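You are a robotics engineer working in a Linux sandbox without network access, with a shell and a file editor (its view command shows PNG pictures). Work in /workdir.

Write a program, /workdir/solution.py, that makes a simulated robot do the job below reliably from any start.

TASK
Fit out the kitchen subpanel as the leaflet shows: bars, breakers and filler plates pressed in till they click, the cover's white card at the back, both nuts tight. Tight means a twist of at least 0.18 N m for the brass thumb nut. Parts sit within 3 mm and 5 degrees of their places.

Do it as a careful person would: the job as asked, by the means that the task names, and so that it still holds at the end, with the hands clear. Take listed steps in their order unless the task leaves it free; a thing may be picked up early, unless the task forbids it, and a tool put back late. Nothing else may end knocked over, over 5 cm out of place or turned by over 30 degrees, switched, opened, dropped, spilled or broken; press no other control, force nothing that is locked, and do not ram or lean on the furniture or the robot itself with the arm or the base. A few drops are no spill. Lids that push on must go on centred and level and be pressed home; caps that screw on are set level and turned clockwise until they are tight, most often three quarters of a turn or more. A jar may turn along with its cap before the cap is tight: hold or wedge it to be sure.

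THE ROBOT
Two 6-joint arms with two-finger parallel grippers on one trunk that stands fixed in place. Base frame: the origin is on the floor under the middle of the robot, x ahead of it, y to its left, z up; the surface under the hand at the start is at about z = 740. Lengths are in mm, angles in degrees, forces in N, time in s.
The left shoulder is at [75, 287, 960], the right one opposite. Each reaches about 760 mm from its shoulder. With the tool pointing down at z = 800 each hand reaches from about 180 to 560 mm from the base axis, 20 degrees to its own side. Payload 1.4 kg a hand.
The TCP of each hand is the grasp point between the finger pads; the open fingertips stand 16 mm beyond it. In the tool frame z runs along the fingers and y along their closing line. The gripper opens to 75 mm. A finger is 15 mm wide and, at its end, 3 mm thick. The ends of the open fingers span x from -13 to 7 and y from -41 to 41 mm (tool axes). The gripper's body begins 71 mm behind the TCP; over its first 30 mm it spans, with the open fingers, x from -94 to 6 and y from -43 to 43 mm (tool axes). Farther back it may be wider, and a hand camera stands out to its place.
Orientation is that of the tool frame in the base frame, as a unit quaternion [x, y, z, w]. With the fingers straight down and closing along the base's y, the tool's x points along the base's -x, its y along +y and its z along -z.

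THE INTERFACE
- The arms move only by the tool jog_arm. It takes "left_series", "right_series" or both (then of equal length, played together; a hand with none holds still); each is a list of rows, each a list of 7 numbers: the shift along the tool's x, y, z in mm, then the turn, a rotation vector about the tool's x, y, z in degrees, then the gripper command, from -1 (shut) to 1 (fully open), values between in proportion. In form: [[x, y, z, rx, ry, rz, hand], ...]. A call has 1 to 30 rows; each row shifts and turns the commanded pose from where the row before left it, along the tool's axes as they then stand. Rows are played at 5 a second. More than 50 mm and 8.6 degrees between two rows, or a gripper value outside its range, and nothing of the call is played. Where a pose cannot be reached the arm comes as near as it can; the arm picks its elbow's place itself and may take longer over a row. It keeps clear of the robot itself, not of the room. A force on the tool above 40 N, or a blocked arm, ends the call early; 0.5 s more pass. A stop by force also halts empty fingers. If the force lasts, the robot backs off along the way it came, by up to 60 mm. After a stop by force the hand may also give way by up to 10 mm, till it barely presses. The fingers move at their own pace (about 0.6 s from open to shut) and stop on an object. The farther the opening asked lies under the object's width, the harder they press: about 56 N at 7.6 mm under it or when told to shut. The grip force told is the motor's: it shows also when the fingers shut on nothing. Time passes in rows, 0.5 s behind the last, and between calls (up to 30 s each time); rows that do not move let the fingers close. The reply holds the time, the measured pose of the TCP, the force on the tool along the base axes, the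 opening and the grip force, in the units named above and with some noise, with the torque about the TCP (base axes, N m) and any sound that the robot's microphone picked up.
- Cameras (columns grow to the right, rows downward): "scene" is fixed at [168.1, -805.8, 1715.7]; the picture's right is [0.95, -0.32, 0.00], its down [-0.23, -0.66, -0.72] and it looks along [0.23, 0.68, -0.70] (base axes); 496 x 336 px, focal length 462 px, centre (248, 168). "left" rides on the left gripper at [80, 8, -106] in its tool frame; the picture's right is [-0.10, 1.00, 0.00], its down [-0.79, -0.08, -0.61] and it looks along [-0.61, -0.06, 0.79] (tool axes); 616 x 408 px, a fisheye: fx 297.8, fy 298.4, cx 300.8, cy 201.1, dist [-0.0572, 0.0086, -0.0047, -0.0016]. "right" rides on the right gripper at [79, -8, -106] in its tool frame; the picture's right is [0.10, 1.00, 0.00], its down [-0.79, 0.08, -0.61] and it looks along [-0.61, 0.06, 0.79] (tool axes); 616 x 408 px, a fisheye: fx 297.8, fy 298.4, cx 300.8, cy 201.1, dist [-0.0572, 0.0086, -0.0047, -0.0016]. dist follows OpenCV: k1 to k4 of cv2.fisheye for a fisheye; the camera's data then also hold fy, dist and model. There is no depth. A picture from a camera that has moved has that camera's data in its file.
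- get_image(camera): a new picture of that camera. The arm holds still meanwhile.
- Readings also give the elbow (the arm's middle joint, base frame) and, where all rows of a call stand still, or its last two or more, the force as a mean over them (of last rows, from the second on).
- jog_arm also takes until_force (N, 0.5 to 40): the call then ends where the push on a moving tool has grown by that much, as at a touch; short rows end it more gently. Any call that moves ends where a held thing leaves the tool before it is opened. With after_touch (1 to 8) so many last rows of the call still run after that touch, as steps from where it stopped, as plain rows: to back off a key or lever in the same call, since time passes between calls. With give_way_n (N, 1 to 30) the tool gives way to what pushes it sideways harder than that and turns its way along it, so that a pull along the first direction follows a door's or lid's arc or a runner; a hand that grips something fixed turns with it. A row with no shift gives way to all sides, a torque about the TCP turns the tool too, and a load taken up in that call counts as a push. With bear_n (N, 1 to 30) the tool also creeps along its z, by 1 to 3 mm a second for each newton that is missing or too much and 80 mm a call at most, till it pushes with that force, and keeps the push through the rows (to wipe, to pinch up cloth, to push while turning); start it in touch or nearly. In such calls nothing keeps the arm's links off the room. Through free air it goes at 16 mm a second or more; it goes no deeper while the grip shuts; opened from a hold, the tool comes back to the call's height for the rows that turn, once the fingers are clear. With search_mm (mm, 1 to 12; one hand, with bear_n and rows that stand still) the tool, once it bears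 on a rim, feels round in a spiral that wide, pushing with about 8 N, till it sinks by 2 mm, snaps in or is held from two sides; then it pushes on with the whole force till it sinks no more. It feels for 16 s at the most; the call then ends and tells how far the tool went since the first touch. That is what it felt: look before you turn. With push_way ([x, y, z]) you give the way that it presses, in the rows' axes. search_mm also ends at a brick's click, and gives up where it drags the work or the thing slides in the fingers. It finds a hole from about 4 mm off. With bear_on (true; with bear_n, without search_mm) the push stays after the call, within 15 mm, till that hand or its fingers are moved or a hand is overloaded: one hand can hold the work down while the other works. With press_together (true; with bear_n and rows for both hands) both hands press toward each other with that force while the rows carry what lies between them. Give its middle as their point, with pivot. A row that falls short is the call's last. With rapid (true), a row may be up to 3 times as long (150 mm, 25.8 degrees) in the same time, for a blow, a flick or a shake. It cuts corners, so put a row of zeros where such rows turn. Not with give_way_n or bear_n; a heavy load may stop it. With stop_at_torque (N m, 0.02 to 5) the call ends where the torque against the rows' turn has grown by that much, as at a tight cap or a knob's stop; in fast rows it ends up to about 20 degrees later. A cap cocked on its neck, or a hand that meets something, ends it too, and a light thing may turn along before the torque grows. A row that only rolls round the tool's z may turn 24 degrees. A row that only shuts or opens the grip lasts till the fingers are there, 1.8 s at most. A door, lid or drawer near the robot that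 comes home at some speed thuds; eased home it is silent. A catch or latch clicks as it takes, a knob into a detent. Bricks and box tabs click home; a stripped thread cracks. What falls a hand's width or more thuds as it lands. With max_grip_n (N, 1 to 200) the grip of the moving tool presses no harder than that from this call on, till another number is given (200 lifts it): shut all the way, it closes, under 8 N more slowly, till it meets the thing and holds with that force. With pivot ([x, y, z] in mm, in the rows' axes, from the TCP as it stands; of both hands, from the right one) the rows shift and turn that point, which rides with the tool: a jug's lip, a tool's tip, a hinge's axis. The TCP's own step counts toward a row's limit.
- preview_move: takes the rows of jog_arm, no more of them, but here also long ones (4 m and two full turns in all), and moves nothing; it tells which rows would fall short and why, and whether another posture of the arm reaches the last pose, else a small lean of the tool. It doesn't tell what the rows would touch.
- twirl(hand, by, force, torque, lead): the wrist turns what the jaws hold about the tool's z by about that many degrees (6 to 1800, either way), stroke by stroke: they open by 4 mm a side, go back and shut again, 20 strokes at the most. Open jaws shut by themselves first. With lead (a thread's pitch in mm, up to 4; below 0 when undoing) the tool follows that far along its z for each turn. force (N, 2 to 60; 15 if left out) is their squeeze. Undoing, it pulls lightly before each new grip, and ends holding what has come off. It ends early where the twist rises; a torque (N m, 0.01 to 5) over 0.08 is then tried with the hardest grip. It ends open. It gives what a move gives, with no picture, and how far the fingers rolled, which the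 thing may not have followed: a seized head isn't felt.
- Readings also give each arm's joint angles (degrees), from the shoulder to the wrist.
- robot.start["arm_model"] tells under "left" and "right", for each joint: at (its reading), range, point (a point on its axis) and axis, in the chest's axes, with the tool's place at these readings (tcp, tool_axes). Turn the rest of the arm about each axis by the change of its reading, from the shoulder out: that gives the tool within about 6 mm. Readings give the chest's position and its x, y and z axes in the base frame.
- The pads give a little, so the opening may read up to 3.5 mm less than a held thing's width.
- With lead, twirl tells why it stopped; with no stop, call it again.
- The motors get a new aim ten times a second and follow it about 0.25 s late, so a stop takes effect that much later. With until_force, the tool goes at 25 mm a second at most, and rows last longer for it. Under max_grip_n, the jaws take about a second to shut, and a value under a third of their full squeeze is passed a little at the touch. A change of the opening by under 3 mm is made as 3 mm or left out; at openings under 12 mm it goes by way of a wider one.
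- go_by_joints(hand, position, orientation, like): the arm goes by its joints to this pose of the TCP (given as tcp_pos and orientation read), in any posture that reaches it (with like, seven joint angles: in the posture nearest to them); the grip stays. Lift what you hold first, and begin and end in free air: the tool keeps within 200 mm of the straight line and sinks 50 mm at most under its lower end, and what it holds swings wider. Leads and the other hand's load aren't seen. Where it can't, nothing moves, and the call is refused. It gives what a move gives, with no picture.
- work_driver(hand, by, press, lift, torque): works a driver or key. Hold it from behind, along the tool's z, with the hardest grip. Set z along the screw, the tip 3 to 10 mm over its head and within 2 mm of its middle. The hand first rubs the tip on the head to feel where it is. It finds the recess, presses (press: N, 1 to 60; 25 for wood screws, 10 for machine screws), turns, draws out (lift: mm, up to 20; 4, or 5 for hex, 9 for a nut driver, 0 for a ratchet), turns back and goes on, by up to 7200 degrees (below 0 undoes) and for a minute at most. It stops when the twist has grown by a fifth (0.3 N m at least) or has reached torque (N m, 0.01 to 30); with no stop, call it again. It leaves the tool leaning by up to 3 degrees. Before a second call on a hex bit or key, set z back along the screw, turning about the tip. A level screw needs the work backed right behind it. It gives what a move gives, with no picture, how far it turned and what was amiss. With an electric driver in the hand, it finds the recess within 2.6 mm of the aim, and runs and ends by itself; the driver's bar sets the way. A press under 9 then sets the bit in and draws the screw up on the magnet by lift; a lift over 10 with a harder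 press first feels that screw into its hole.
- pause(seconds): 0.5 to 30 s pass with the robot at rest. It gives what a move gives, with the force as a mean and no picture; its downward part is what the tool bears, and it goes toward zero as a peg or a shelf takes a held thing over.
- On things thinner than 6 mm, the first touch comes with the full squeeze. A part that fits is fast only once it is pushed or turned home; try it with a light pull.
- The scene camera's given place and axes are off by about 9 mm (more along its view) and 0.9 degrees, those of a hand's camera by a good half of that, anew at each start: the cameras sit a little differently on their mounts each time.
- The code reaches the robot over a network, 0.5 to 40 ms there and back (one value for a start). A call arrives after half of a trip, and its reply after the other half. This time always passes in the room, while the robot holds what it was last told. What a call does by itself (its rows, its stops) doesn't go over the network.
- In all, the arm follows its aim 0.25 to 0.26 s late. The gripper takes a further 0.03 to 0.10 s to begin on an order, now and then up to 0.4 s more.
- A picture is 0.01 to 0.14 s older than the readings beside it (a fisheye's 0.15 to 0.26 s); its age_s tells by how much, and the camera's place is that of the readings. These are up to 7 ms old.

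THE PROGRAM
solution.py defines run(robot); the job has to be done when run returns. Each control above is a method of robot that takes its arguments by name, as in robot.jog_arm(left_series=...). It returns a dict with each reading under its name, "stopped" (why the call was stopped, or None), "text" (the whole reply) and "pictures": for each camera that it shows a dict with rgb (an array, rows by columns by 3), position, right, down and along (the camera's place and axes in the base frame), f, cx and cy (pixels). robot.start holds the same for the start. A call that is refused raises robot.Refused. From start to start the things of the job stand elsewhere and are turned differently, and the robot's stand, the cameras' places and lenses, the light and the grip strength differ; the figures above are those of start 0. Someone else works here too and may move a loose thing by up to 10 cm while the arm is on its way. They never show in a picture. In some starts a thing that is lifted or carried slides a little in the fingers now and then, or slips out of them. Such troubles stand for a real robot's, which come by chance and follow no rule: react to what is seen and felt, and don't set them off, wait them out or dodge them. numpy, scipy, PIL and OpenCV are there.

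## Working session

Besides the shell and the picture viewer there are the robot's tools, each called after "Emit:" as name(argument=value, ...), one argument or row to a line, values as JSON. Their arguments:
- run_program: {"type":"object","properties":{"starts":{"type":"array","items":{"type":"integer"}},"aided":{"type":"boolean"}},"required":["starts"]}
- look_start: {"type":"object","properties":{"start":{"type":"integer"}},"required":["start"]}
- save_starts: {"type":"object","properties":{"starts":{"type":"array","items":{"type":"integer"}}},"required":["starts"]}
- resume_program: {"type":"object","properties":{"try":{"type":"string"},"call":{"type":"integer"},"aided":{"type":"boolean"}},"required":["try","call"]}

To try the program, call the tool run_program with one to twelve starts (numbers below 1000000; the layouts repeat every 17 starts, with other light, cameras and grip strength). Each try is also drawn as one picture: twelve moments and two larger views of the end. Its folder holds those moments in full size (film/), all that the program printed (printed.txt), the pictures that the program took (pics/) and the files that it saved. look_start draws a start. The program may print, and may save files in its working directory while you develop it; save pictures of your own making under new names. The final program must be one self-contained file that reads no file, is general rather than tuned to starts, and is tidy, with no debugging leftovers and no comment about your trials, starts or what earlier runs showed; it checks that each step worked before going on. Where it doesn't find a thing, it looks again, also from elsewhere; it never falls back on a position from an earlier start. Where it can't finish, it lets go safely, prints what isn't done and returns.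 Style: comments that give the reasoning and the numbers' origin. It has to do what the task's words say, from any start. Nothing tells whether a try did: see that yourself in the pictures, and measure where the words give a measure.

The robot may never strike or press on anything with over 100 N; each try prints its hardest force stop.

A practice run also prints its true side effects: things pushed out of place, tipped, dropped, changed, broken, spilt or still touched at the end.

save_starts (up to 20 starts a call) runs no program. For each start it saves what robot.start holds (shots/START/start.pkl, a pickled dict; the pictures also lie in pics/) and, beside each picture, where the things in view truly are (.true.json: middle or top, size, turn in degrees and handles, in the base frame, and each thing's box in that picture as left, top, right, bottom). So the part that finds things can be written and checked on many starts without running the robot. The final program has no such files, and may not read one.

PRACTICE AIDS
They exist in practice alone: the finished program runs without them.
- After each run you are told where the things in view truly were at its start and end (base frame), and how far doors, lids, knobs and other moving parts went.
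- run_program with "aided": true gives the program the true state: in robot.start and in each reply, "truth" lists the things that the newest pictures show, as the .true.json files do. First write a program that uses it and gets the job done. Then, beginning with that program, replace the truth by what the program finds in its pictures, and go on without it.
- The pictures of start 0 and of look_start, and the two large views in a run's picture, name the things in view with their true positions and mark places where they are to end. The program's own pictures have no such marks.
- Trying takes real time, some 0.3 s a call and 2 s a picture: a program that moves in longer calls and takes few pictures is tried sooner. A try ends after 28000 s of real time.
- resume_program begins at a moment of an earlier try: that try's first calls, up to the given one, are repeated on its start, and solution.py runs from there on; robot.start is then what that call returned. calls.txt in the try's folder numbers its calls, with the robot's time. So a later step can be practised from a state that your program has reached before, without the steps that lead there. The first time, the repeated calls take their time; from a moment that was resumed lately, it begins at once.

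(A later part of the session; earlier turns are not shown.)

```bash
cd /workdir; cat src/50_belief.py src/60_arm.py
```

```text
# ---------------------------------------------------------------------------------------------
# What is known: one Kalman filter over the arms' errors and the poses of all things
# ---------------------------------------------------------------------------------------------


class Belief:
    """Joint covariance of its members' errors. Each member keeps its own estimate and can correct it."""

    def __init__(self):
        self.cover, self.members = np.zeros((0, 0)), []

    def join(self, member, cover):
        member.block = slice(len(self.cover), len(self.cover) + len(cover))
        self.cover = np.pad(self.cover, (0, len(cover)))
        self.cover[member.block, member.block] = cover
        self.members.append(member)

    def snapshot(self):
        return self.cover.copy(), [dict(vars(member)) for member in self.members]

    def restore(self, snapshot):
        self.cover = snapshot[0].copy()
        for member, state in zip(self.members, snapshot[1]):
            vars(member).update(state)

    def rows(self, member, matrix):
        """A matrix over one member's errors, widened to all errors."""
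        wide = np.zeros((len(matrix), len(self.cover)))
        wide[:, member.block] = matrix
        return wide

    def redefine(self, member, rows, noise):
        """The member's errors become these combinations of all errors, plus new noise."""
        self.cover[member.block] = rows @ self.cover
        self.cover[:, member.block] = self.cover @ rows.T
        self.loosen(member, noise)

    def loosen(self, member, noise):
        self.cover[member.block, member.block] += noise

    def doubt(self, rows):
        return rows @ self.cover @ rows.T

    def update(self, rows, information, pull):
        """Take in a measurement of rows @ errors, given by its normal equations."""
        shared = self.cover @ rows.T
        gain = shared @ np.linalg.inv(np.eye(len(rows)) + information @ rows @ shared)
        self.cover -= gain @ information @ shared.T
        self.cover = (self.cover + self.cover.T) / 2
        correction = gain @ pull
        for member in self.members:
            member.correct(correction[member.block])

    def measure(self, rows, values, deviations):
        information = np.diag(1 / np.broadcast_to(deviations, len(rows)) ** 2)
        self.update(rows, information, information @ values)


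class Thing:
    """A thing of the job. It rests in the room, or rides on a parent: an arm or another thing."""

    def __init__(self, belief, name, kind):
        self.belief, self.name, self.kind, self.shape = belief, name, kind, kind.shape
        self.parent, self.local = None, None  # no pose until it is found
        self.as_gripped = None  # where it sat in the hand at the first look
        belief.join(self, np.eye(6))

    @property
    def pose(self):
        return self.local if self.parent is None else self.parent.pose @ self.local

    @property
    def root(self):
        return self.parent.root if isinstance(self.parent, Thing) else self

    @property
    def middle(self):
        return carry(self.pose, self.shape.middle)

    def correct(self, step):
        if self.local is not None:
            self.local = self.local @ nudge(step, self.shape.middle)

    def twist_map(self, about):
        return twist_map(self.pose @ shift(*self.shape.middle), about)

    def twist_rows(self, about):
        """How the errors move the thing, as a step round a base point."""
        rows = self.belief.rows(self, self.twist_map(about))
        return rows if self.parent is None else rows + self.parent.twist_rows(about)

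    def rows_from(self, other):
        """How the errors move the thing, in its own frame, as seen from an arm or another thing."""
        middle = self.middle
        rows = self.twist_rows(middle) - (0 if other is None else other.twist_rows(middle))
        return np.linalg.solve(self.twist_map(middle), rows)

    def doubt_in(self, frame, cover):
        """A covariance of steps in the axes of any frame, as one of the thing's own errors."""
        rows = np.linalg.solve(self.twist_map(frame[:3, 3]), twist_map(frame, frame[:3, 3]))
        return rows @ cover @ rows.T

    def sliding(self, mm):
        """The covariance of a slide by about so much: between the pads if a hand holds it, else over the ground."""
        degrees = np.degrees(mm / self.shape.radius)
        if self.root.parent is None:
            return self.doubt_in(shift(*self.middle), spread([mm, mm, mm / 10], [degrees / 10, degrees / 10, degrees]))
        if self.kind.large:  # its weight also tips it across the pads
            return self.doubt_in(self.parent.pose, spread(mm, 2 * mm))
        return self.doubt_in(self.parent.pose @ shift(z=10), spread([mm, 0.4, mm], [0.7, 1.3 * mm, 0.7]))

    def put(self, local, parent, cover):
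        """Start anew from this pose."""
        self.local, self.parent = local, parent
        self.belief.redefine(self, self.belief.rows(self, np.zeros((6, 6))), cover)

    def hand_over(self, parent, noise):
        """From now on it rides on another parent (None: it rests)."""
        self.belief.redefine(self, self.rows_from(parent), noise)
        self.local = self.pose if parent is None else inverse(parent.pose) @ self.pose
        self.parent = parent

    def lay(self, up, height):
        """It is known to lie flat, with this axis of its own up and its middle at that height."""
        rows, up = self.twist_rows(self.middle), self.pose[:3, :3] @ up
        self.belief.measure(rows[2:5], [height - self.middle[Z], up[Y], -up[X]], [0.2, 0.004, 0.004])


# ---------------------------------------------------------------------------------------------
# The arms
# ---------------------------------------------------------------------------------------------

# The motors' readings miss the true joint angles by an offset, by play in the gears and by sag under
# gravity; the arm's base and the hand are a little off too. The sizes of these errors come from
# fitting this model to camera poses seen in pictures, which it then gives to 1 mm and 0.2 degrees.
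OFFSETS, LOOSE, SAG, BASE, HAND = (slice(6 * k, 6 * k + 6) for k in range(5))
PLAY = np.array([0.08, 0.07, 0.12, 0.15, 0.15, 0.15])  # degrees
ARM_DOUBT = np.r_[[0.8, 1.0, 1.0, 2.5, 2.0, 3.5], PLAY, [0, 0.05, 0.15, 0.4, 0.4, 0],
                  [9, 6, 7], np.radians([0.4, 1.0, 0]), [0.7, 0.7, 0.7], np.radians([0.3, 0.3, 0])]
USUAL_SAG = (0, 0, 0.1, 0.6, 0.6, 0)  # degrees for each N m
LINK_MASSES = (0.0, 1.2, 1.0, 0.35, 0.35, 0.7)  # kg, rough: they only scale the sag
LINK_MIDDLES = ((0, 0, 0), (0, 0, 132), (122, 0, 30), (0, 0, 0), (0, 0, 0), (-4, 0, -56))


class Setback(Exception):
    """A step did not go as planned. The part is then looked at, and planned for, anew."""


class Arm:
    """One arm: its errors as far as they are known, and its moves, given as true poses of the tool."""

    def __init__(self, robot, side, belief):
        self.robot, self.side, self.belief, self.base = robot, side, belief, arm_base(side)
        s = SIDES[side]  # the camera's place in the tool frame, from the robot's description
        axes = [[-0.0975 * s, -0.787, -0.6093], [0.9952, -0.0777 * s, -0.0592 * s], [-0.0008 * s, -0.612, 0.7908]]
        self.mount = self.given_mount = make_pose(Rotation.from_matrix(axes).as_matrix(), (79.6, 7.9 * s, -105.7))
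        self.bench_colour, self.pictures_taken = BENCH_COLOUR.copy(), 0
        self.held, self.grip, self.clicked = None, 1.0, False
        self.errors, self.angles = np.zeros(len(ARM_DOUBT)), None
        self.errors[SAG] = USUAL_SAG
        belief.join(self, np.diag(ARM_DOUBT**2))
        self.take_reading(robot.start)

    # ----- where it truly is

    def torques(self, frames):
        """Gravity's torque on each joint, N m."""
        weights = [(carry(frame, middle), mass) for frame, middle, mass in zip(frames, LINK_MIDDLES, LINK_MASSES)]
        return np.array([
            sum(np.cross(point - frame[:3, 3], (0, 0, -9.81e-3 * mass)) for point, mass in weights[k:]) @ frame[:3, axis]
            for k, (frame, axis) in enumerate(zip(frames, JOINT_AXES))])

    def true_pose(self, read):
        angles, errors = joint_angles(self.base, read), self.errors
        sag = errors[SAG] * self.torques(joint_frames(self.base, angles))
        angles = angles + errors[OFFSETS] + errors[LOOSE] + sag
        return tool_pose(self.base @ nudge(errors[BASE]), angles) @ nudge(errors[HAND])

    @property
    def pose(self):
        if self.known_pose is None:
            self.known_pose = self.true_pose(self.read)
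        return self.known_pose

    def correct(self, step):
        self.errors = self.errors + step
        self.known_pose = None

    def twist_rows(self, about):
        frames = joint_frames(self.base, self.angles + self.errors[OFFSETS])
        joints = np.radians([twist_map(frame, about)[:, 3 + axis] for frame, axis in zip(frames, JOINT_AXES)]).T
        return self.belief.rows(self, np.hstack([
            joints, joints, joints * self.torques(frames), twist_map(self.base, about), twist_map(self.pose, about)]))

    def take_reading(self, reply):
        self.opening = reply[self.side + "_grip_width"]
        self.stand_at(make_pose(Rotation.from_quat(reply[self.side + "_orientation"]).as_matrix(), reply[self.side + "_tcp_pos"]))

    def stand_at(self, read):
        """The play of each joint that has moved is drawn anew, and the model drifts a little."""
        angles = joint_angles(self.base, read)
        moved = np.abs(angles - (angles if self.angles is None else self.angles))
        keep, noise = np.ones(len(self.errors)), np.zeros(len(self.errors))
        keep[LOOSE] = np.exp(-moved / 2)
        noise[LOOSE], noise[OFFSETS] = PLAY**2 * (1 - keep[LOOSE] ** 2), 0.005**2 * moved
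        self.belief.redefine(self, self.belief.rows(self, np.diag(keep)), np.diag(noise))
        self.errors, self.read, self.angles, self.known_pose = self.errors * keep, read, angles, None

    def recall(self, read):
        """Think the arm back to an earlier reading, or forward to the present one."""
        if gap(self.read, read)[0] > 0.5:
            self.stand_at(read)

    def reading_for(self, pose):
        """What the motors have to read for the tool to be truly at this pose."""
        read = within_reach(self.base, pose @ inverse(self.pose) @ self.read)
        for _ in range(3):
            read = within_reach(self.base, read @ inverse(self.true_pose(read)) @ pose)
        return read

    def motor_angles(self, poses):
        """The same as joint angles, roughly (to half a degree) but for many poses at once."""
        return joint_angles(self.base @ nudge(self.errors[BASE]), poses) - self.errors[OFFSETS]

    def rough_poses(self, angles):
        """The inverse of motor_angles."""
        return tool_pose(self.base @ nudge(self.errors[BASE]), angles + self.errors[OFFSETS])

    # ----- its camera

    def learn_bench_colour(self, features):
        """The bench fills much of every picture: follow the commonest colour near the last estimate."""
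        colour = self.bench_colour
        for _ in range(4):
            bench = features[(np.abs(features - colour) < (0.06, 0.06, 1.0)).all(1)]
            if len(bench) < 1500:
                return
            colour = np.append(np.median(bench[:, :2], 0), np.percentile(bench[:, 2], 60))
        self.pictures_taken += 1
        self.bench_colour += (colour - self.bench_colour) / min(self.pictures_taken, 8)

    def picture(self):
        return View(self.robot.get_image(camera=self.side)["pictures"][self.side], self)

    def find_mount(self, views):
        """The camera sits some 4 mm and 0.3 degrees off its given place; the fingers' outline tells how."""
        half = views[0].opening / 2
        shape = Shape([(stuff, corners + (0, sign * half, 0)) for sign in (-1, 1) for stuff, corners in finger_solids(sign)], 1.5)
        rows = np.linalg.inv(twist_map(shift(*shape.middle), self.mount[:3, 3]))
        cover = rows @ spread(3.7, 0.3) @ rows.T

        def outline(edges):
            points = shape.points[edges.samples]
            return (edges.materials == ANY).any(0) & (points[:, Z] > np.where(points[:, X] > 0, -42, -29))

        body = Body(shape, inverse(self.given_mount))
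        best = max((Fit(view, body, [], cover, outline) for view in views), key=lambda fit: fit.match * fit.size)
        body.pose = body.pose @ nudge(best.step, shape.middle)
        fits = [Fit(view, body, [], cover / 100, outline) for view in views]
        stiffness = np.linalg.inv(cover)
        step = np.linalg.solve(stiffness + sum(fit.information for fit in fits),
                               sum(fit.pull for fit in fits) - stiffness @ best.step)
        self.mount = inverse(body.pose @ nudge(step, shape.middle))
        return best.match

    # ----- its moves

    def play(self, path, **options):
        """Play poses, as the motors read them, one to a row. Tells whether all were played."""
        path = [self.read, *path]
        steps = [step_of(inverse(a) @ b) for a, b in zip(path, path[1:])]
        rows = [[*step[:3].tolist(), *np.degrees(step[3:]).tolist(), self.grip] for step in steps]
        for first in range(0, len(rows), 30):
            reply = self.robot.jog_arm(**{self.side + "_series": rows[first:first + 30]}, **options)
            self.take_reading(reply)
            self.clicked |= "snap" in reply["text"]
            if self.held and self.opening < 4:
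                raise Setback(f"the {self.held.name} slipped out of the fingers")
            if reply["stopped"]:
                if "torque" in reply["stopped"] and "stop_at_torque" in options:
                    return False
                raise Setback(reply["stopped"])
        return True

    def follow(self, poses, mm=25.0, **options):
        """Move the tool through these true poses, straight from one to the next."""
        poses = [pose for a, b in zip([self.pose, *poses], poses) for pose in between(a, b, mm, 7.6)]
        reads = [self.read, *map(self.reading_for, poses)]
        path = [read for a, b in zip(reads, reads[1:]) for read in between(a, b, 48, 8.4)]
        return self.play(path + path[-1:], **options)  # a still row, since pictures are a quarter second old

    def line(self, pose, mm=25.0):
        self.follow([pose], mm)

    def home_in(self, pose, tolerance, tries=3):
        """The soft joints leave the tool up to 5 mm off; each further move takes out most of what is left."""
        for _ in range(tries):
            if np.less(gap(self.pose, pose), (tolerance, 1.5)).all():
                break
            self.line(pose)
        return gap(self.pose, pose)[0]

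    def swing_angles(self, poses, mm):
        """Joint angles, row by row, that turn evenly from pose to pose, which stays within reach all the way."""
        rows = [self.angles]
        for pose in poses:
            start, end = rows[-1], joint_angles(self.base, self.reading_for(pose))
            tools = tool_pose(self.base, np.linspace(start, end, 21))
            largest = np.max([gap(a, b) for a, b in zip(tools, tools[1:])], 0)
            rows += list(np.linspace(start, end, int(20 * max(largest / (mm, mm / 5.6))) + 2)[1:])
        return np.array(rows)

    def set_opening(self, opening, wait=True):
        self.grip = float(np.clip(opening / 37.5 - 1, -1, 1))
        if wait:
            self.play([self.read])

    def bear(self, force, seconds):
        """Creep straight down, or up, till the tool presses with that force."""
        self.play([self.read] * round(5 * seconds), bear_n=force, push_way=(-self.pose[Z, :3]).tolist())

    def outline(self):
        """Points on the hand and its load, in the tool's frame."""
        points = [skin(PALM, 500), finger_points(np.eye(4)[None], np.array([[self.opening, 37.5 * (self.grip + 1)]]))[0]]
        return np.vstack(points + [carry(self.held.local, skin(self.held.shape))] if self.held else points)
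```

```bash
cd /workdir; cat src/70_world.py
```

```text
# ---------------------------------------------------------------------------------------------
# The work place
# ---------------------------------------------------------------------------------------------


class Kind:
    """A sort of thing: its shape, the colour that gives it away, the turns onto its other stable faces,
    and the turns round its z that leave it the same."""

    def __init__(self, solids, key, tips=(), sameness=(0,)):
        self.shape, self.key, self.sameness = Shape(solids), key, turn(Z, sameness)
        self.rests = np.array([shift(z=-carry(tip, self.shape.corners)[:, Z].min()) @ tip for tip in (np.eye(4), *tips)])
        self.large = self.shape.radius > 100
        # Large things lie flat on the bench; small ones may lean on the carrier or on each other.
        self.slack = spread([20, 20, 0.5], [0.1, 0.1, 8]) if self.large else spread(4, 9)
        turns = turn(Z, [180]) if self.large else make_pose(Rotation.create_group("O").as_matrix(), np.zeros((24, 3)))
        self.turns = shift(*self.shape.middle) @ turns @ shift(*-self.shape.middle)

    def alike(self, poses, other):
        """Which of the poses are within a quarter of its size and 25 degrees of another."""
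        close = np.linalg.norm(carry(poses, self.shape.middle) - carry(other, self.shape.middle), axis=-1) < self.shape.radius / 2
        traces = np.einsum("...ij,kij->...k", poses[..., :3, :3], (other @ self.sameness)[:, :3, :3])
        return close & (traces.max(-1) > 1 + 2 * np.cos(np.radians(25)))


BREAKERS = {"red": RED, "blue": BLUE, "green": GREEN, "yellow": YELLOW, "black": BLACK}
KINDS = {
    "enclosure": Kind(enclosure_solids(), GREY),
    "cover": Kind(cover_solids(), WHITE),
    "leaflet": Kind(leaflet_solids(), WHITE),
    **{f"{name} breaker": Kind(breaker_solids(colour, 2 if colour == BLACK else 1), colour,
                               [*turn(Y, [90, -90]), *turn(X, [90, -90])]) for name, colour in BREAKERS.items()},
    "carrier": Kind(carrier_solids(), PLY),
    "neutral bar": Kind(bar_solids(WHITE, STEEL, 56), WHITE, turn(X, [90]), (0, 180)),
    "ground bar": Kind(bar_solids(GREEN, COPPER, 40), GREEN, turn(X, [90]), (0, 180)),
    "filler": Kind(filler_solids(), WHITE, turn(Y, [90, 180]), (0, 180)),
    "nut": Kind(nut_solids(), BRASS, turn(Y, [53, 90, 180]), np.arange(0, 360, 15)),  # at 53 it rests on collar and head
}
COUNTS = {"red breaker": 2, "blue breaker": 2, "filler": 2, "nut": 2}


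GOOD_MATCH = 0.45  # true poses match 0.6 to 0.8 of their edges, chance ones under 0.4
Trial = collections.namedtuple("Trial", "match size belief")


class World:
    """The arms and the things, kept up to date from the pictures."""

    def __init__(self, robot):
        self.robot, self.belief = robot, Belief()
        self.arms = {side: Arm(robot, side, self.belief) for side in SIDES}
        self.things = [Thing(self.belief, name, kind) for name, kind in KINDS.items() for _ in range(COUNTS.get(name, 1))]
        self.lost, self.view = set(self.things), None  # things that have to be looked for; the latest picture
        self.enclosure, self.cover, self.carrier = (self.named(name)[0] for name in ("enclosure", "cover", "carrier"))

    def named(self, name):
        return [thing for thing in self.things if thing.name.endswith(name)]

    def known(self, but=None):
        """The things that have been seen, though some may have been moved since."""
        return [thing for thing in self.things if thing.local is not None and thing is not but]

    def found(self, but=None):
        return [thing for thing in self.known(but) if thing.root not in self.lost]

    def evidence(self, thing, views):
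        return [Evidence(view, [other for other in self.found(thing) if other.root is not thing], thing.kind) for view in views]

    def fit(self, view, thing, pose, cover):
        camera = inverse(view.pose)
        others = [Body(other.shape, camera @ other.pose) for other in self.found(thing)]
        return Fit(view, Body(thing.shape, camera @ pose), others + view.fingers(), cover + spread(0.1, 0.05))

    def take_in(self, view, things=None):
        """Correct the belief by all things that the view shows, the largest in the picture first."""
        view.arm.recall(view.read)
        fits, camera = {}, view.pose[:3, 3]
        for thing in sorted(things or self.found(), key=lambda t: np.linalg.norm(t.middle - camera) / t.shape.radius):
            self.belief.loosen(thing, spread(0.05, np.degrees(0.05 / thing.shape.radius)))  # the models' own error
            cover, distance = self.belief.doubt(thing.rows_from(view.arm)), np.linalg.norm(thing.middle - camera)
            starts = [(thing.pose, cover)]
            if thing.kind.large and np.sqrt(np.trace(cover[:3, :3])) > distance / 60:
                # With over 5 px of doubt an edge may be taken for its neighbour, so the colours have a say too.
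                climbed = climb(self.evidence(thing, [view]), thing.shape, thing.pose, 2 * cover, 1200, 140, 12)
                narrow = np.linalg.inv(np.linalg.inv(cover) + np.linalg.inv(spread(4, 1.5)))
                starts += [(climbed, cover), (climbed, narrow), (thing.pose, narrow)]
            fit, pose = max(((self.fit(view, thing, *start), start[0]) for start in starts), key=lambda pair: pair[0].match)
            fits[thing], start = fit, step_of(inverse(thing.pose) @ pose, thing.shape.middle)
            if fit.size > 12 and fit.match > (0.5 if len(starts) > 1 else 0.38) and fit.surprise < 60:
                self.belief.update(thing.rows_from(view.arm), fit.information, fit.pull + fit.information @ start)
        return fits

    def take_bearings(self, view):
        """After a long move the camera may be so far off that one edge is taken for the next. All things at once tell."""
        about, camera = view.pose[:3, 3], inverse(view.pose)
        bodies = {thing: Body(thing.shape, camera @ thing.pose) for thing in self.found()}
        rows = self.enclosure.twist_rows(about) - view.arm.twist_rows(about)
        if np.trace(self.belief.doubt(rows)[:3, :3]) < 1:
            return
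        edges = {thing: Edges(view, body, [other for other in bodies.values() if other is not body] + view.fingers(), 120)
                 for thing, body in bodies.items() if thing.root.parent is None}
        edges = {thing: some for thing, some in edges.items() if len(some.trust)}
        if sum(some.trust.sum() for some in edges.values()) > 40:
            jacobian = np.vstack([some.jacobian @ np.linalg.inv(thing.twist_map(about)) for thing, some in edges.items()])
            trust, scans = np.hstack([some.trust for some in edges.values()]), [some.scan(24) for some in edges.values()]
            step = search_step(jacobian, trust, scans[0][0], np.vstack([scan[1] for scan in scans]), 3 * self.belief.doubt(rows))
            information = jacobian.T @ (jacobian * trust[:, None]) * 4 / trust.sum()  # it counts as four points good to a pixel
            self.belief.update(rows, information, information @ step)

    def look(self, arm, reach=240):
        """Take a picture in. Of the things within reach, follow those that have shifted and note those that are gone."""
        view, held = arm.picture(), arm.held
        self.view = view
        self.take_bearings(view)
        if held:
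            # Every picture shows a held part from the same side and so has the same small bias, which must not add up.
            if held.as_gripped is not None:
                held.put(held.as_gripped, arm, held.sliding(0.9))
            if self.follow(held):
                held.as_gripped = None
        fits = self.take_in(view)
        if held and held.as_gripped is None:
            held.as_gripped = held.local
        for thing in self.known():
            if thing.parent is None and np.linalg.norm(thing.middle - view.pose[:3, 3]) < reach + thing.shape.radius / 2:
                fit = fits.get(thing) or self.fit(view, thing, thing.pose, thing.sliding(0.5))
                if fit.size > 20 and fit.match < 0.45 and self.follow(thing):
                    fit = fits[thing] = self.take_in(view, [thing])[thing]
                if fit.size > 20 and fit.match < (0.15 if thing.kind.key == PLY else 0.3):  # plywood on wood hardly shows
                    self.lost.add(thing)
                elif fit.size > 20 and fit.match > 0.55:
                    self.lost.discard(thing)
        return fits

    def follow(self, thing):
        """Adopt a pose some mm away if that matches the latest picture clearly better."""
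        tight, wide = (self.fit(self.view, thing, thing.pose, thing.sliding(mm)) for mm in (0.8, 4))
        if wide.match < max(tight.match + 0.08 + 4 / (wide.size + 1), 0.5) or wide.size < tight.size / 2:
            return False
        thing.correct(wide.step)
        self.belief.loosen(thing, thing.sliding(2))
        return True

    def trial(self, thing, pose, views, wide):
        """Suppose a thing to be at a pose and take in the views: how well its edges match, and the belief after that."""
        before, present = self.belief.snapshot(), [(arm, arm.read) for arm in self.arms.values()]
        thing.put(pose if thing.parent is None else inverse(thing.parent.pose) @ pose, thing.parent, wide)
        fits = [self.take_in(view, [thing])[thing] for view in views]
        for arm, read in present:
            arm.recall(read)
        after = self.belief.snapshot()
        self.belief.restore(before)
        size = sum(fit.size for fit in fits)
        return Trial(sum(fit.match * fit.size for fit in fits) / (size + 20), size, after)

    def choose(self, thing, options, views, wide):
        """Adopt the pose whose edges match best, with some regard for its colours' gain, if it matches well enough."""
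        trials = [self.trial(thing, pose, views, wide) for pose, _ in options]
        most = max(gain for _, gain in options)
        merits = [trial.match + gain / most + 0.04 * (pose[Z, Z] > 0.95) for trial, (pose, gain) in zip(trials, options)]
        best = trials[np.argmax(merits)]
        if most <= 0 or best.match < GOOD_MATCH:
            return False
        self.belief.restore(best.belief)
        self.lost.discard(thing)
        self.settle(thing)
        return True

    def settle(self, thing):
        """If a small thing seems to lie flat on the bench or the carrier's board, then it does so exactly."""
        doubt = np.diag(self.belief.doubt(thing.twist_rows(thing.middle))) ** 0.5
        for rest, floor in itertools.product(thing.kind.rests, (TABLE, TABLE + BOARD) if thing.parent is None else ()):
            up, height = rest[Z, :3], floor + carry(rest, thing.shape.middle)[Z]
            lean = np.abs(thing.pose[:2, :3] @ up) / (3 * doubt[[4, 3]] + 1.3 / thing.shape.radius)
            if lean.max() < 1 and thing.pose[Z, :3] @ up > 0 and abs(height - thing.middle[Z]) < 3 * doubt[Z] + 2:
                return thing.lay(up, height)

    def locate(self, thing, views, floors=(TABLE, TABLE + BOARD)):
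        """Find a thing anywhere in these views."""
        kind, evidence = thing.kind, self.evidence(thing, views)
        poses = guesses(evidence, kind, floors[:1] if kind.large else floors)
        for _ in range(3):
            if not len(poses):
                break
            options = candidates(evidence, kind, poses)
            near = [piece.view for piece in nearest_views(evidence, kind.shape, options[0][0], 7)]
            if self.choose(thing, options, near, kind.slack / 4):
                return True
            middle = carry(options[0][0], kind.shape.middle)
            poses = poses[np.linalg.norm(carry(poses, kind.shape.middle) - middle, axis=1) > kind.shape.radius]
        return False

    def reconsider(self, thing):
        """Seen from close by, is it perhaps turned otherwise than was thought? Tells whether it shows at all."""
        kind, pose, views = thing.kind, thing.pose, [self.view]
        options = candidates(self.evidence(thing, views), kind, np.array([pose, *pose @ kind.turns]))
        kept = self.trial(thing, pose, views, kind.slack / 16)
        rivals = [self.trial(thing, rival, views, kind.slack / 16) for rival, _ in options]
        best = max(rivals, key=lambda trial: trial.match)
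        if best.match > max(kept.match + 0.04, GOOD_MATCH) and best.size > kept.size / 2:
            self.belief.restore(best.belief)
            self.lost.discard(thing)
        return thing not in self.lost

    def locate_first(self, views):
        """Find the enclosure while the cameras may still be 5 degrees off, so that no two views agree on its place."""
        thing, options = self.enclosure, []
        for view in views:
            evidence = self.evidence(thing, [view])
            poses = guesses(evidence, thing.kind, [TABLE])
            if len(poses):
                options.append((*candidates(evidence, thing.kind, poses)[0], view))
        trials, doubts = [], self.belief.cover.copy()
        for pose, _, first in sorted(options, key=lambda option: -option[1])[:3]:
            views = sorted(views, key=lambda view: np.abs(view.angles - first.angles).sum() + 999 * (view.arm is not first.arm))
            trials.append((self.trial(thing, pose, views, 2 * thing.kind.slack), views))
        best, views = max(trials, key=lambda pair: pair[0].match)
        # Once more from the best estimates but with the first doubts, so that no early mistake lingers.
        self.belief.restore((doubts, best.belief[1]))
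        best = self.trial(thing, shift(*thing.pose[:2, 3], TABLE) @ turn(Z, heading(thing.pose[:3, X])), views, 2 * thing.kind.slack)
        if best.match > GOOD_MATCH:
            self.belief.restore(best.belief)
            self.lost.discard(thing)

    def locate_carrier(self, views):
        """The carrier is hardly told from the bench by colour, but the breakers that stand on it mark its cells."""
        standing = [thing.pose for thing in self.named("breaker") if thing not in self.lost and thing.pose[Z, Z] > 0.97]
        options = []
        for pose, cell, way in itertools.product(standing, CELLS, (90, -90)):
            pose = shift(*pose[:2, 3], TABLE) @ turn(Z, heading(pose[:3, X]) + way) @ shift(*-cell)
            apart = np.linalg.norm(carry(inverse(pose), np.array(standing)[:, :3, 3])[:, None, :2] - CELLS, axis=2)
            options.append((pose, 20 + np.exp(-((apart.min(1) / 8) ** 2)).sum()))
        options.sort(key=lambda option: -option[1])
        options = [(pose, gain) for k, (pose, gain) in enumerate(options)
                   if gain > options[0][1] - 1.2 and all(gap(pose, other)[0] > 15 for other, _ in options[:k])]
        return bool(options) and self.choose(self.carrier, options[:8], views, spread([5, 5, 0.3], [0.05, 0.05, 1.5]))
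```

```bash
cd /workdir; cat src/80_plan.py
```

```text
# ---------------------------------------------------------------------------------------------
# Free space
# ---------------------------------------------------------------------------------------------


@functools.cache
def skin(shape, count=300):
    """Points on a shape's edges and faces."""
    return np.float32(np.vstack([shape.points, Dots(shape, count).points]))


def finger_points(tools, openings):
    """For each pose of the tool, points on both fingers at each of its openings."""
    aside = np.float32(tools[:, None, None, :3, Y] * openings[:, :, None, None] / 2)
    points = [carry(np.float32(tools), skin(FINGERS[sign], 80))[:, None] + sign * aside for sign in (-1, 1)]
    return np.concatenate(points, 1).reshape(len(tools), -1, 3)


class Terrain:
    """The height of the highest thing on each square mm. What is clear of it can be lifted straight up."""

    CORNER, SIZE = np.array([-120, -950]), (1100, 1900)
    TIGHT, ROOMY, WIDE = 1, 4, 10  # margins, mm: the least for fingers, what they should have, and that for all else

    def __init__(self, bodies):
        self.heights = np.full(self.SIZE, TABLE, np.float32)
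        for body in [*bodies, Body(SHOULDER_PLATE, np.eye(4))]:
            self.stamp(body.shape, body.pose)
        self.widened = {margin: cv2.dilate(self.heights, np.uint8(np.hypot(*np.indices([2 * margin + 1] * 2) - margin) < margin + 0.5))
                        for margin in (self.TIGHT, self.ROOMY, self.WIDE)}

    def stamp(self, shape, pose):
        for planes, corners in zip(np.split(shape.planes @ inverse(pose), shape.first_plane[1:]), shape.solids):
            rows, columns = (slice(cells.min(), cells.max() + 1) for cells in self.cells(carry(pose, corners)))
            x, y = (cells + corner for cells, corner in zip(np.ogrid[rows, columns], self.CORNER))
            tops, bottoms = [], []
            for a, b, c, d in planes:
                (bottoms if c < 0 else tops).append(-(a * x + b * y + d) / np.copysign(abs(c) + 1e-9, c + 0.0))
            top, patch = np.min(tops, 0), self.heights[rows, columns]
            np.maximum(patch, top, out=patch, where=top > np.max(bottoms, 0))

    def cells(self, points):
        return tuple(np.clip((points[..., k] + np.float32(0.5 - self.CORNER[k])).astype(np.int32), 0, self.SIZE[k] - 1) for k in (X, Y))

    def clearance(self, points, margin):
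        """The least height of each set of points over whatever is within the margin of them."""
        return (points[..., Z] - self.widened[margin][self.cells(points)]).min(-1)

    def crowding(self, tools, widths, openings, least=1.0):
        """A cost for each grasp: none where the hand has room to close, infinite where it would strike something."""
        cost = np.where(self.clearance(carry(np.float32(tools), skin(PALM, 500)), self.WIDE) > 3 * least, 0, np.inf)
        for some in np.array_split(np.flatnonzero(cost == 0), len(tools) // 100 + 1):
            if len(some):
                points = finger_points(tools[some], np.linspace(widths[some], openings[some], 3).T)
                cost[some] = np.select([self.clearance(points, margin) > least for margin in (self.ROOMY, self.TIGHT)], [0, 0.25], np.inf)
        return cost


# ---------------------------------------------------------------------------------------------
# Grasps
# ---------------------------------------------------------------------------------------------

ACROSS = {X: turn(Z, 90), Y: np.eye(4), Z: turn(X, 90)}  # turns that lay the tool's closing line along an axis
GAPE = 14.0  # the fingers come down this much wider than the part: twice their error of aim, and as much again
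PAD = np.array([(x, 0, z) for z in np.arange(14.5, -8, -1.5) for x in np.arange(5.2, 0.89 * z - 18.2, -1.5)])


def handles(name):
    """Where a part has two parallel faces: closing line, width, points between them, finger depths, and a cost."""
    if name.endswith("breaker"):
        sides, width = [(0, 0, 50), (0, 0, 28), (0, -24, 28), (0, 24, 28)], 36.6 if name == "black breaker" else 17.6
        return [(ACROSS[Y], 41.8, [(-4, 0, 51), (0, 0, 51), (4, 0, 51), (0, 0, 53)], (2.5, 5), 0),
                (ACROSS[X], width, sides, (8,), 0),
                (ACROSS[Z], 57.6, [(0, -9, 28.8)], (3, 6), 0.4),
                (ACROSS[Z], 44.2, [(x, y, 22) for x in {0, round(width / 2 - 8.8), round(8.8 - width / 2)} for y in (-31, 31)], (3, 6), 0.2)]
    if name.endswith("bar"):
        end = KINDS[name].shape.high[X] - 17  # of the metal block
        along = np.array([0, -1, 1]) * (end - 10)
        return [(ACROSS[Y], 15.8, [(x, 0, 7) for x in along], (1, 4.5), 0),
                (ACROSS[Y], 12.2, [(x, 0, 17) for x in along], (0, 2.5), 0.3),
                (ACROSS[Z], 22, [(x, 0, 11) for x in along], (1, 4.5), 0.1),
                *[(ACROSS[X], 2 * end, [(0, 0, 17.5)], (0, 3), 0.1)] * int(2 * end + GAPE < 75)]
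    if name == "filler":
        return [(ACROSS[Y], 48.8, [(0, 0, 11)], (0, 2, 6), 0), (ACROSS[X], 17.6, [(0, 0, 11)], (2, 6), 0),
                (ACROSS[Z], 15, [(0, 0, 7.5)], (2, 6), 0.1)]
    if name == "nut":
        return [*[(turn(Z, angle), 25.2, [(0, 0, 11)], (2.5, 6), 0) for angle in range(0, 180, 15)],
                (ACROSS[Z], 16, [(0, 0, 8)], (6,), 0.1)]
    # The cover hangs from one knob. Only pads that close along its length bear its weight's torque without creeping.
    return [(turn(Z, 90 + angle), 21.2, [(-120, 0, 14), (120, 0, 14)], (7, 9.5), abs(angle) / 100) for angle in range(-20, 21, 10)]


Grasps = collections.namedtuple("Grasps", "pose width cost family")  # arrays; the tool's pose is in the part's frame


def distances(shape, points):
    """Like shape.distance for any array of points, but quick, since it gives 2 mm for all that are farther off."""
    near = ((points > shape.low - 2) & (points < shape.high + 2)).all(-1)
    result = np.full(near.shape, 2.0)
    result[near] = shape.distance(points[near])
    return result


def pad_area(shape, tools, widths):
    """The lesser of the areas (square mm) in which the two pads meet the shape when they are that far apart."""
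    pads = [carry(tools @ shift(y=sign * widths / 2), PAD) for sign in (-1, 1)]
    return np.sum(distances(shape, np.array(pads)) < 0.6, -1).min(0) * 1.5**2


@functools.cache
def grasps(name):
    """Every 10 degrees round each closing line, both ways round, where the pads meet the part and nothing else does."""
    shape, found = KINDS[name].shape, []
    for family, (across, width, aims, depths, cost) in enumerate(handles(name)):
        for aim, depth in itertools.product(aims, depths):
            tools = shift(*aim) @ across @ turn(Y, np.arange(0, 360, 10).repeat(2)) @ turn(Z, 36 * [0, 180]) @ shift(z=depth - FINGER_TIP)
            hand = np.hstack([finger_points(tools, np.full((len(tools), 1), width + 3.2)), carry(np.float32(tools), skin(PALM, 500))])
            area, lever = pad_area(shape, tools, width), np.linalg.norm(aim - shape.middle)
            found += [(tools[k], width, cost + 20 / area[k] + lever / 150, family)
                      for k in np.flatnonzero((distances(shape, hand).min(1) > 1.4) & (area > 30))]
    return Grasps(*map(np.array, zip(*found)))


# ---------------------------------------------------------------------------------------------
# Routes: a part may have to be set down and taken anew, to change hands or to be turned
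# ---------------------------------------------------------------------------------------------

# grasp is how the part will sit in the hand, approach how the hand comes to it; they differ if it is taken askew.
Hop = collections.namedtuple("Hop", "arm grasp approach width opening family target final")
STEEPEST = -0.33  # no tool leans farther than 70 degrees: its body would be on the bench


def strain(arm, tools, rise=0, least=2.0):
    """A cost for each pose of the tool: it grows with the tool's lean and toward the joints' limits."""
    cost = np.full(len(tools), np.inf)
    near = np.flatnonzero((tools[:, Z, Z] < STEEPEST) & (np.linalg.norm(tools[:, :2, 3] - arm.base[:2, 3], axis=1) < 750))
    room = np.min([joint_room(arm.motor_angles(shift(z=height) @ tools[near])) for height in {0, rise}], 0)
    cost[near] = np.where(room > least, (1 + tools[near, Z, Z]) + 0.6 * np.exp(-np.abs(room) / 4), np.inf)
    return cost


class Router:
    """Finds the cheapest chain of hops from where a part is to one of its goals.

    costs[place, arm, grasp] is the price of that arm holding the part so at that place. Place 0 is
    where it is now, then come the goals, then spots to set it down. A hop keeps its arm and grasp.
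    """

    def __init__(self, world, thing, failures):
        self.world, self.thing, self.arms = world, thing, list(world.arms.values())
        self.terrain, self.grasps, self.least = Terrain(world.found(thing)), grasps(thing.name), 1.0
        self.held = thing.parent in self.arms
        if self.held:  # its present grasp comes last; that is measured, so it needs less of a margin
            present = inverse(thing.local), thing.parent.opening + 0.6, 0, -1
            self.grasps = Grasps(*(np.append(column, [value], 0) for column, value in zip(self.grasps, present)))
            self.least = 0.2
        self.prices = 1 + self.grasps.cost + 0.7 * np.array([[failures[arm, k] for k in self.grasps.family] for arm in self.arms])
        self.openings = np.minimum(self.grasps.width + GAPE, 75)

    def costs_at(self, place, rise=0):
        tools = place @ self.grasps.pose
        costs = np.array([strain(arm, tools, rise, 1 + self.least) for arm in self.arms])
        some = np.flatnonzero(costs.min(0) < np.inf)
        costs[:, some] += self.terrain.crowding(tools[some], self.grasps.width[some], self.openings[some], self.least)
        return costs

    def askew(self, costs, approaches, openings):
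        """Closing fingers pull a light part round to themselves. So where a grasp can't be had, try approaches near it."""
        thing, random, count = self.thing, np.random.default_rng(0), 60000
        grasp = random.choice(np.flatnonzero((thing.pose @ self.grasps.pose)[:, Z, Z] < 0.3), count)
        skew = 50 * random.uniform(0, 1, count)
        steps = np.c_[random.uniform(-3, 3, (count, 3)), unit(random.normal(0, (1, 0.3, 1), (count, 3))) * np.radians(skew)[:, None]]
        tries, widths = self.grasps.pose[grasp] @ nudge(steps, (0, 0, 10)), self.grasps.width[grasp]
        gapes = np.minimum(widths + GAPE + 0.4 * skew, 75)
        own = Terrain([thing])
        for number, arm in enumerate(self.arms):
            price = strain(arm, thing.pose @ tries, 15) + 0.4 + skew / 12
            some = np.flatnonzero((price < np.inf) & (costs[number, grasp] == np.inf))[:4000]
            area = pad_area(thing.shape, tries[some], widths[some] / 2)
            price[some] += 40 / (area + 1)
            some = some[area > 35]
            for terrain, closed in ((self.terrain, widths), (own, gapes)):
                price[some] += terrain.crowding(thing.pose @ tries[some], closed[some], gapes[some])
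                some = some[price[some] < np.inf]
            for k in some[np.argsort(-price[some])]:
                costs[number, grasp[k]], approaches[number, grasp[k]], openings[number, grasp[k]] = price[k], tries[k], gapes[k]

    def spots(self, rest):
        """Poses on flat, free ground amid the job's things (there is bench there for sure), and a cost for each."""
        world, shape, terrain, random = self.world, self.thing.shape, self.terrain, np.random.default_rng(0)
        hull = ConvexHull(np.vstack([carry(other.pose, other.shape.corners)[:, :2] for other in world.found()
                                     if other in (world.enclosure, world.cover, world.carrier)]))
        middles = random.uniform(hull.min_bound, hull.max_bound, (4000, 2))
        middles = middles[(middles @ hull.equations[:, :2].T + hull.equations[:, 2]).max(1) < -10 - shape.radius / 4]
        floors = terrain.heights[terrain.cells(middles)]
        spots = shift(*middles.T, floors) @ turn(Z, random.uniform(0, 360, len(middles))) @ shift(*-carry(rest, shape.middle)[:2]) @ rest
        points = skin(shape)[:: len(skin(shape)) // 300]
        foot = carry(np.float32(spots), points[carry(rest, points)[:, Z] < 0.5])
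        spots = spots[(np.abs(terrain.heights[terrain.cells(foot)] - floors[:, None]).max(1) < 0.7) & (floors < TABLE + RIM + 4)]
        points = carry(np.float32(spots), points)
        cost = np.select([terrain.clearance(points, margin) > -0.7 for margin in (terrain.WIDE, terrain.ROOMY)], [0, 0.3], np.inf)
        cost += np.linalg.norm(carry(spots, shape.middle) - self.thing.middle, axis=1) / 2000 + 0.2 * (rest[Z, Z] < 0.9)
        return spots[cost < np.inf][:900], cost[cost < np.inf][:900]

    def rough_costs(self, spots, wanted):
        """Costs at spots that all have the part the same way up, as if there were nothing but flat ground."""
        costs = np.full((len(spots), *wanted.shape), np.inf, np.float32)
        for number, arm in enumerate(self.arms if len(spots) else ()):
            tools, ground = spots[0] @ self.grasps.pose, carry(spots[0], self.thing.shape.corners)[:, Z].min()
            corners = [carry(tools @ shift(y=sign * self.openings / 2), FINGERS[sign].corners) for sign in (-1, 1)]
            lowest = np.hstack([*corners, carry(tools, PALM.corners) - 2 * self.least])[..., Z].min(1)
            some = np.flatnonzero(wanted[number] & (tools[:, Z, Z] < STEEPEST) & (lowest > ground + self.least))
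            for few in np.array_split(some, len(some) // 40 + 1):
                tools = spots[:, None] @ self.grasps.pose[few]
                costs[:, number, few] = strain(arm, tools.reshape(-1, 4, 4)).reshape(tools.shape[:2])
        return costs

    def cheapest(self, start, goals, ends, stops, wanted):
        """Price, first way (arm and grasp) and first target of the best chain, and whether that is a goal."""
        places = np.vstack([[self.thing.pose], goals, *[spots for spots, _ in stops]])
        costs = np.vstack([np.float32([start, *ends]), *[self.rough_costs(spots, wanted) for spots, _ in stops]]).reshape(len(places), -1)
        fees = np.float32(np.hstack([np.zeros(1 + len(goals)), *[fee for _, fee in stops]]))
        ways = np.flatnonzero(costs.min(0) < np.inf)
        costs, prices, unchecked = costs[:, ways], np.float32(self.prices.ravel()[ways]), set(range(1 + len(goals), len(places)))
        while len(ways):
            to_go = np.full(len(places), np.inf, np.float32)
            to_go[1:1 + len(goals)] = 0
            for _ in range(4):
                live = np.flatnonzero(to_go[1:] < np.inf) + 1
                onward = (costs[live] + to_go[live, None]).min(0) + prices
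                to_go = np.minimum(to_go, (costs + onward).min(1) + fees)
            if to_go[0] == np.inf:
                break
            chain, place = [], 0
            while to_go[place] > 0:
                way = (costs[place] + onward).argmin()
                place = (costs[1:, way] + to_go[1:]).argmin() + 1
                chain.append((np.unravel_index(ways[way], start.shape), place))
            doubtful = unchecked & {place for _, place in chain}
            if not doubtful:
                return to_go[0], chain[0][0], places[chain[0][1]], len(chain) == 1
            for place in doubtful:  # the hand's room is looked at only along promising chains
                costs[place] = np.maximum(costs[place], self.costs_at(places[place]).ravel()[ways])
            unchecked -= doubtful
        return np.inf, None, None, False

    def first_hop(self, goals, rise):
        """Tries the direct way first, then one stop, then more, and only then a grasp askew."""
        thing, ends = self.thing, np.array([2 * self.costs_at(goal, rise) for goal in goals])
        if not np.isfinite(ends).any():
            return None
        start = np.full(self.prices.shape, np.inf) if self.held else self.costs_at(thing.pose, 15)
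        if self.held:
            start[self.arms.index(thing.parent), -1] = 0
        approaches, openings = np.array([self.grasps.pose] * 2), np.array([self.openings] * 2)
        rests, stops = (thing.kind.rests[:, None] @ thing.kind.sameness).reshape(-1, 4, 4), []
        for scope, enough in enumerate((3, 5.5, 8, np.inf)):
            if scope == 1:  # it is set down upright, or lying as it does now
                stops = [self.spots(rests[k]) for k in {0, (rests[:, Z, :3] @ thing.pose[Z, :3]).round(3).argmax()}]
            if scope == 3 and not self.held and not thing.kind.large:
                self.askew(start, approaches, openings)
            wanted = (np.minimum(start, ends.min(0)) < np.inf) | (scope > 1)
            price, way, target, final = self.cheapest(start, goals, ends, stops, wanted)
            if price < enough:
                grasp, width, _, family = (column[way[1]] for column in self.grasps)
                return Hop(self.arms[way[0]], grasp, approaches[way], width, openings[way], family, target, final)
        return None

    def righting_hop(self):
        """The long bar, if on its side, offers no faces by which to stand it up: a finger would be under it.
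        It is let go with one edge on the ground, 26 degrees short of upright, and falls the rest of the way."""
        spots = self.spots(np.eye(4))[0][:150]
        leans = [shift(y=8 * k, z=1) @ turn(X, -26 * k) @ shift(y=-8 * k) for k in (-1, 1)]
        hop = self.first_hop(np.vstack([spots @ lean for lean in leans]), 0) if len(spots) else None
        return hop and hop._replace(final=False)
```

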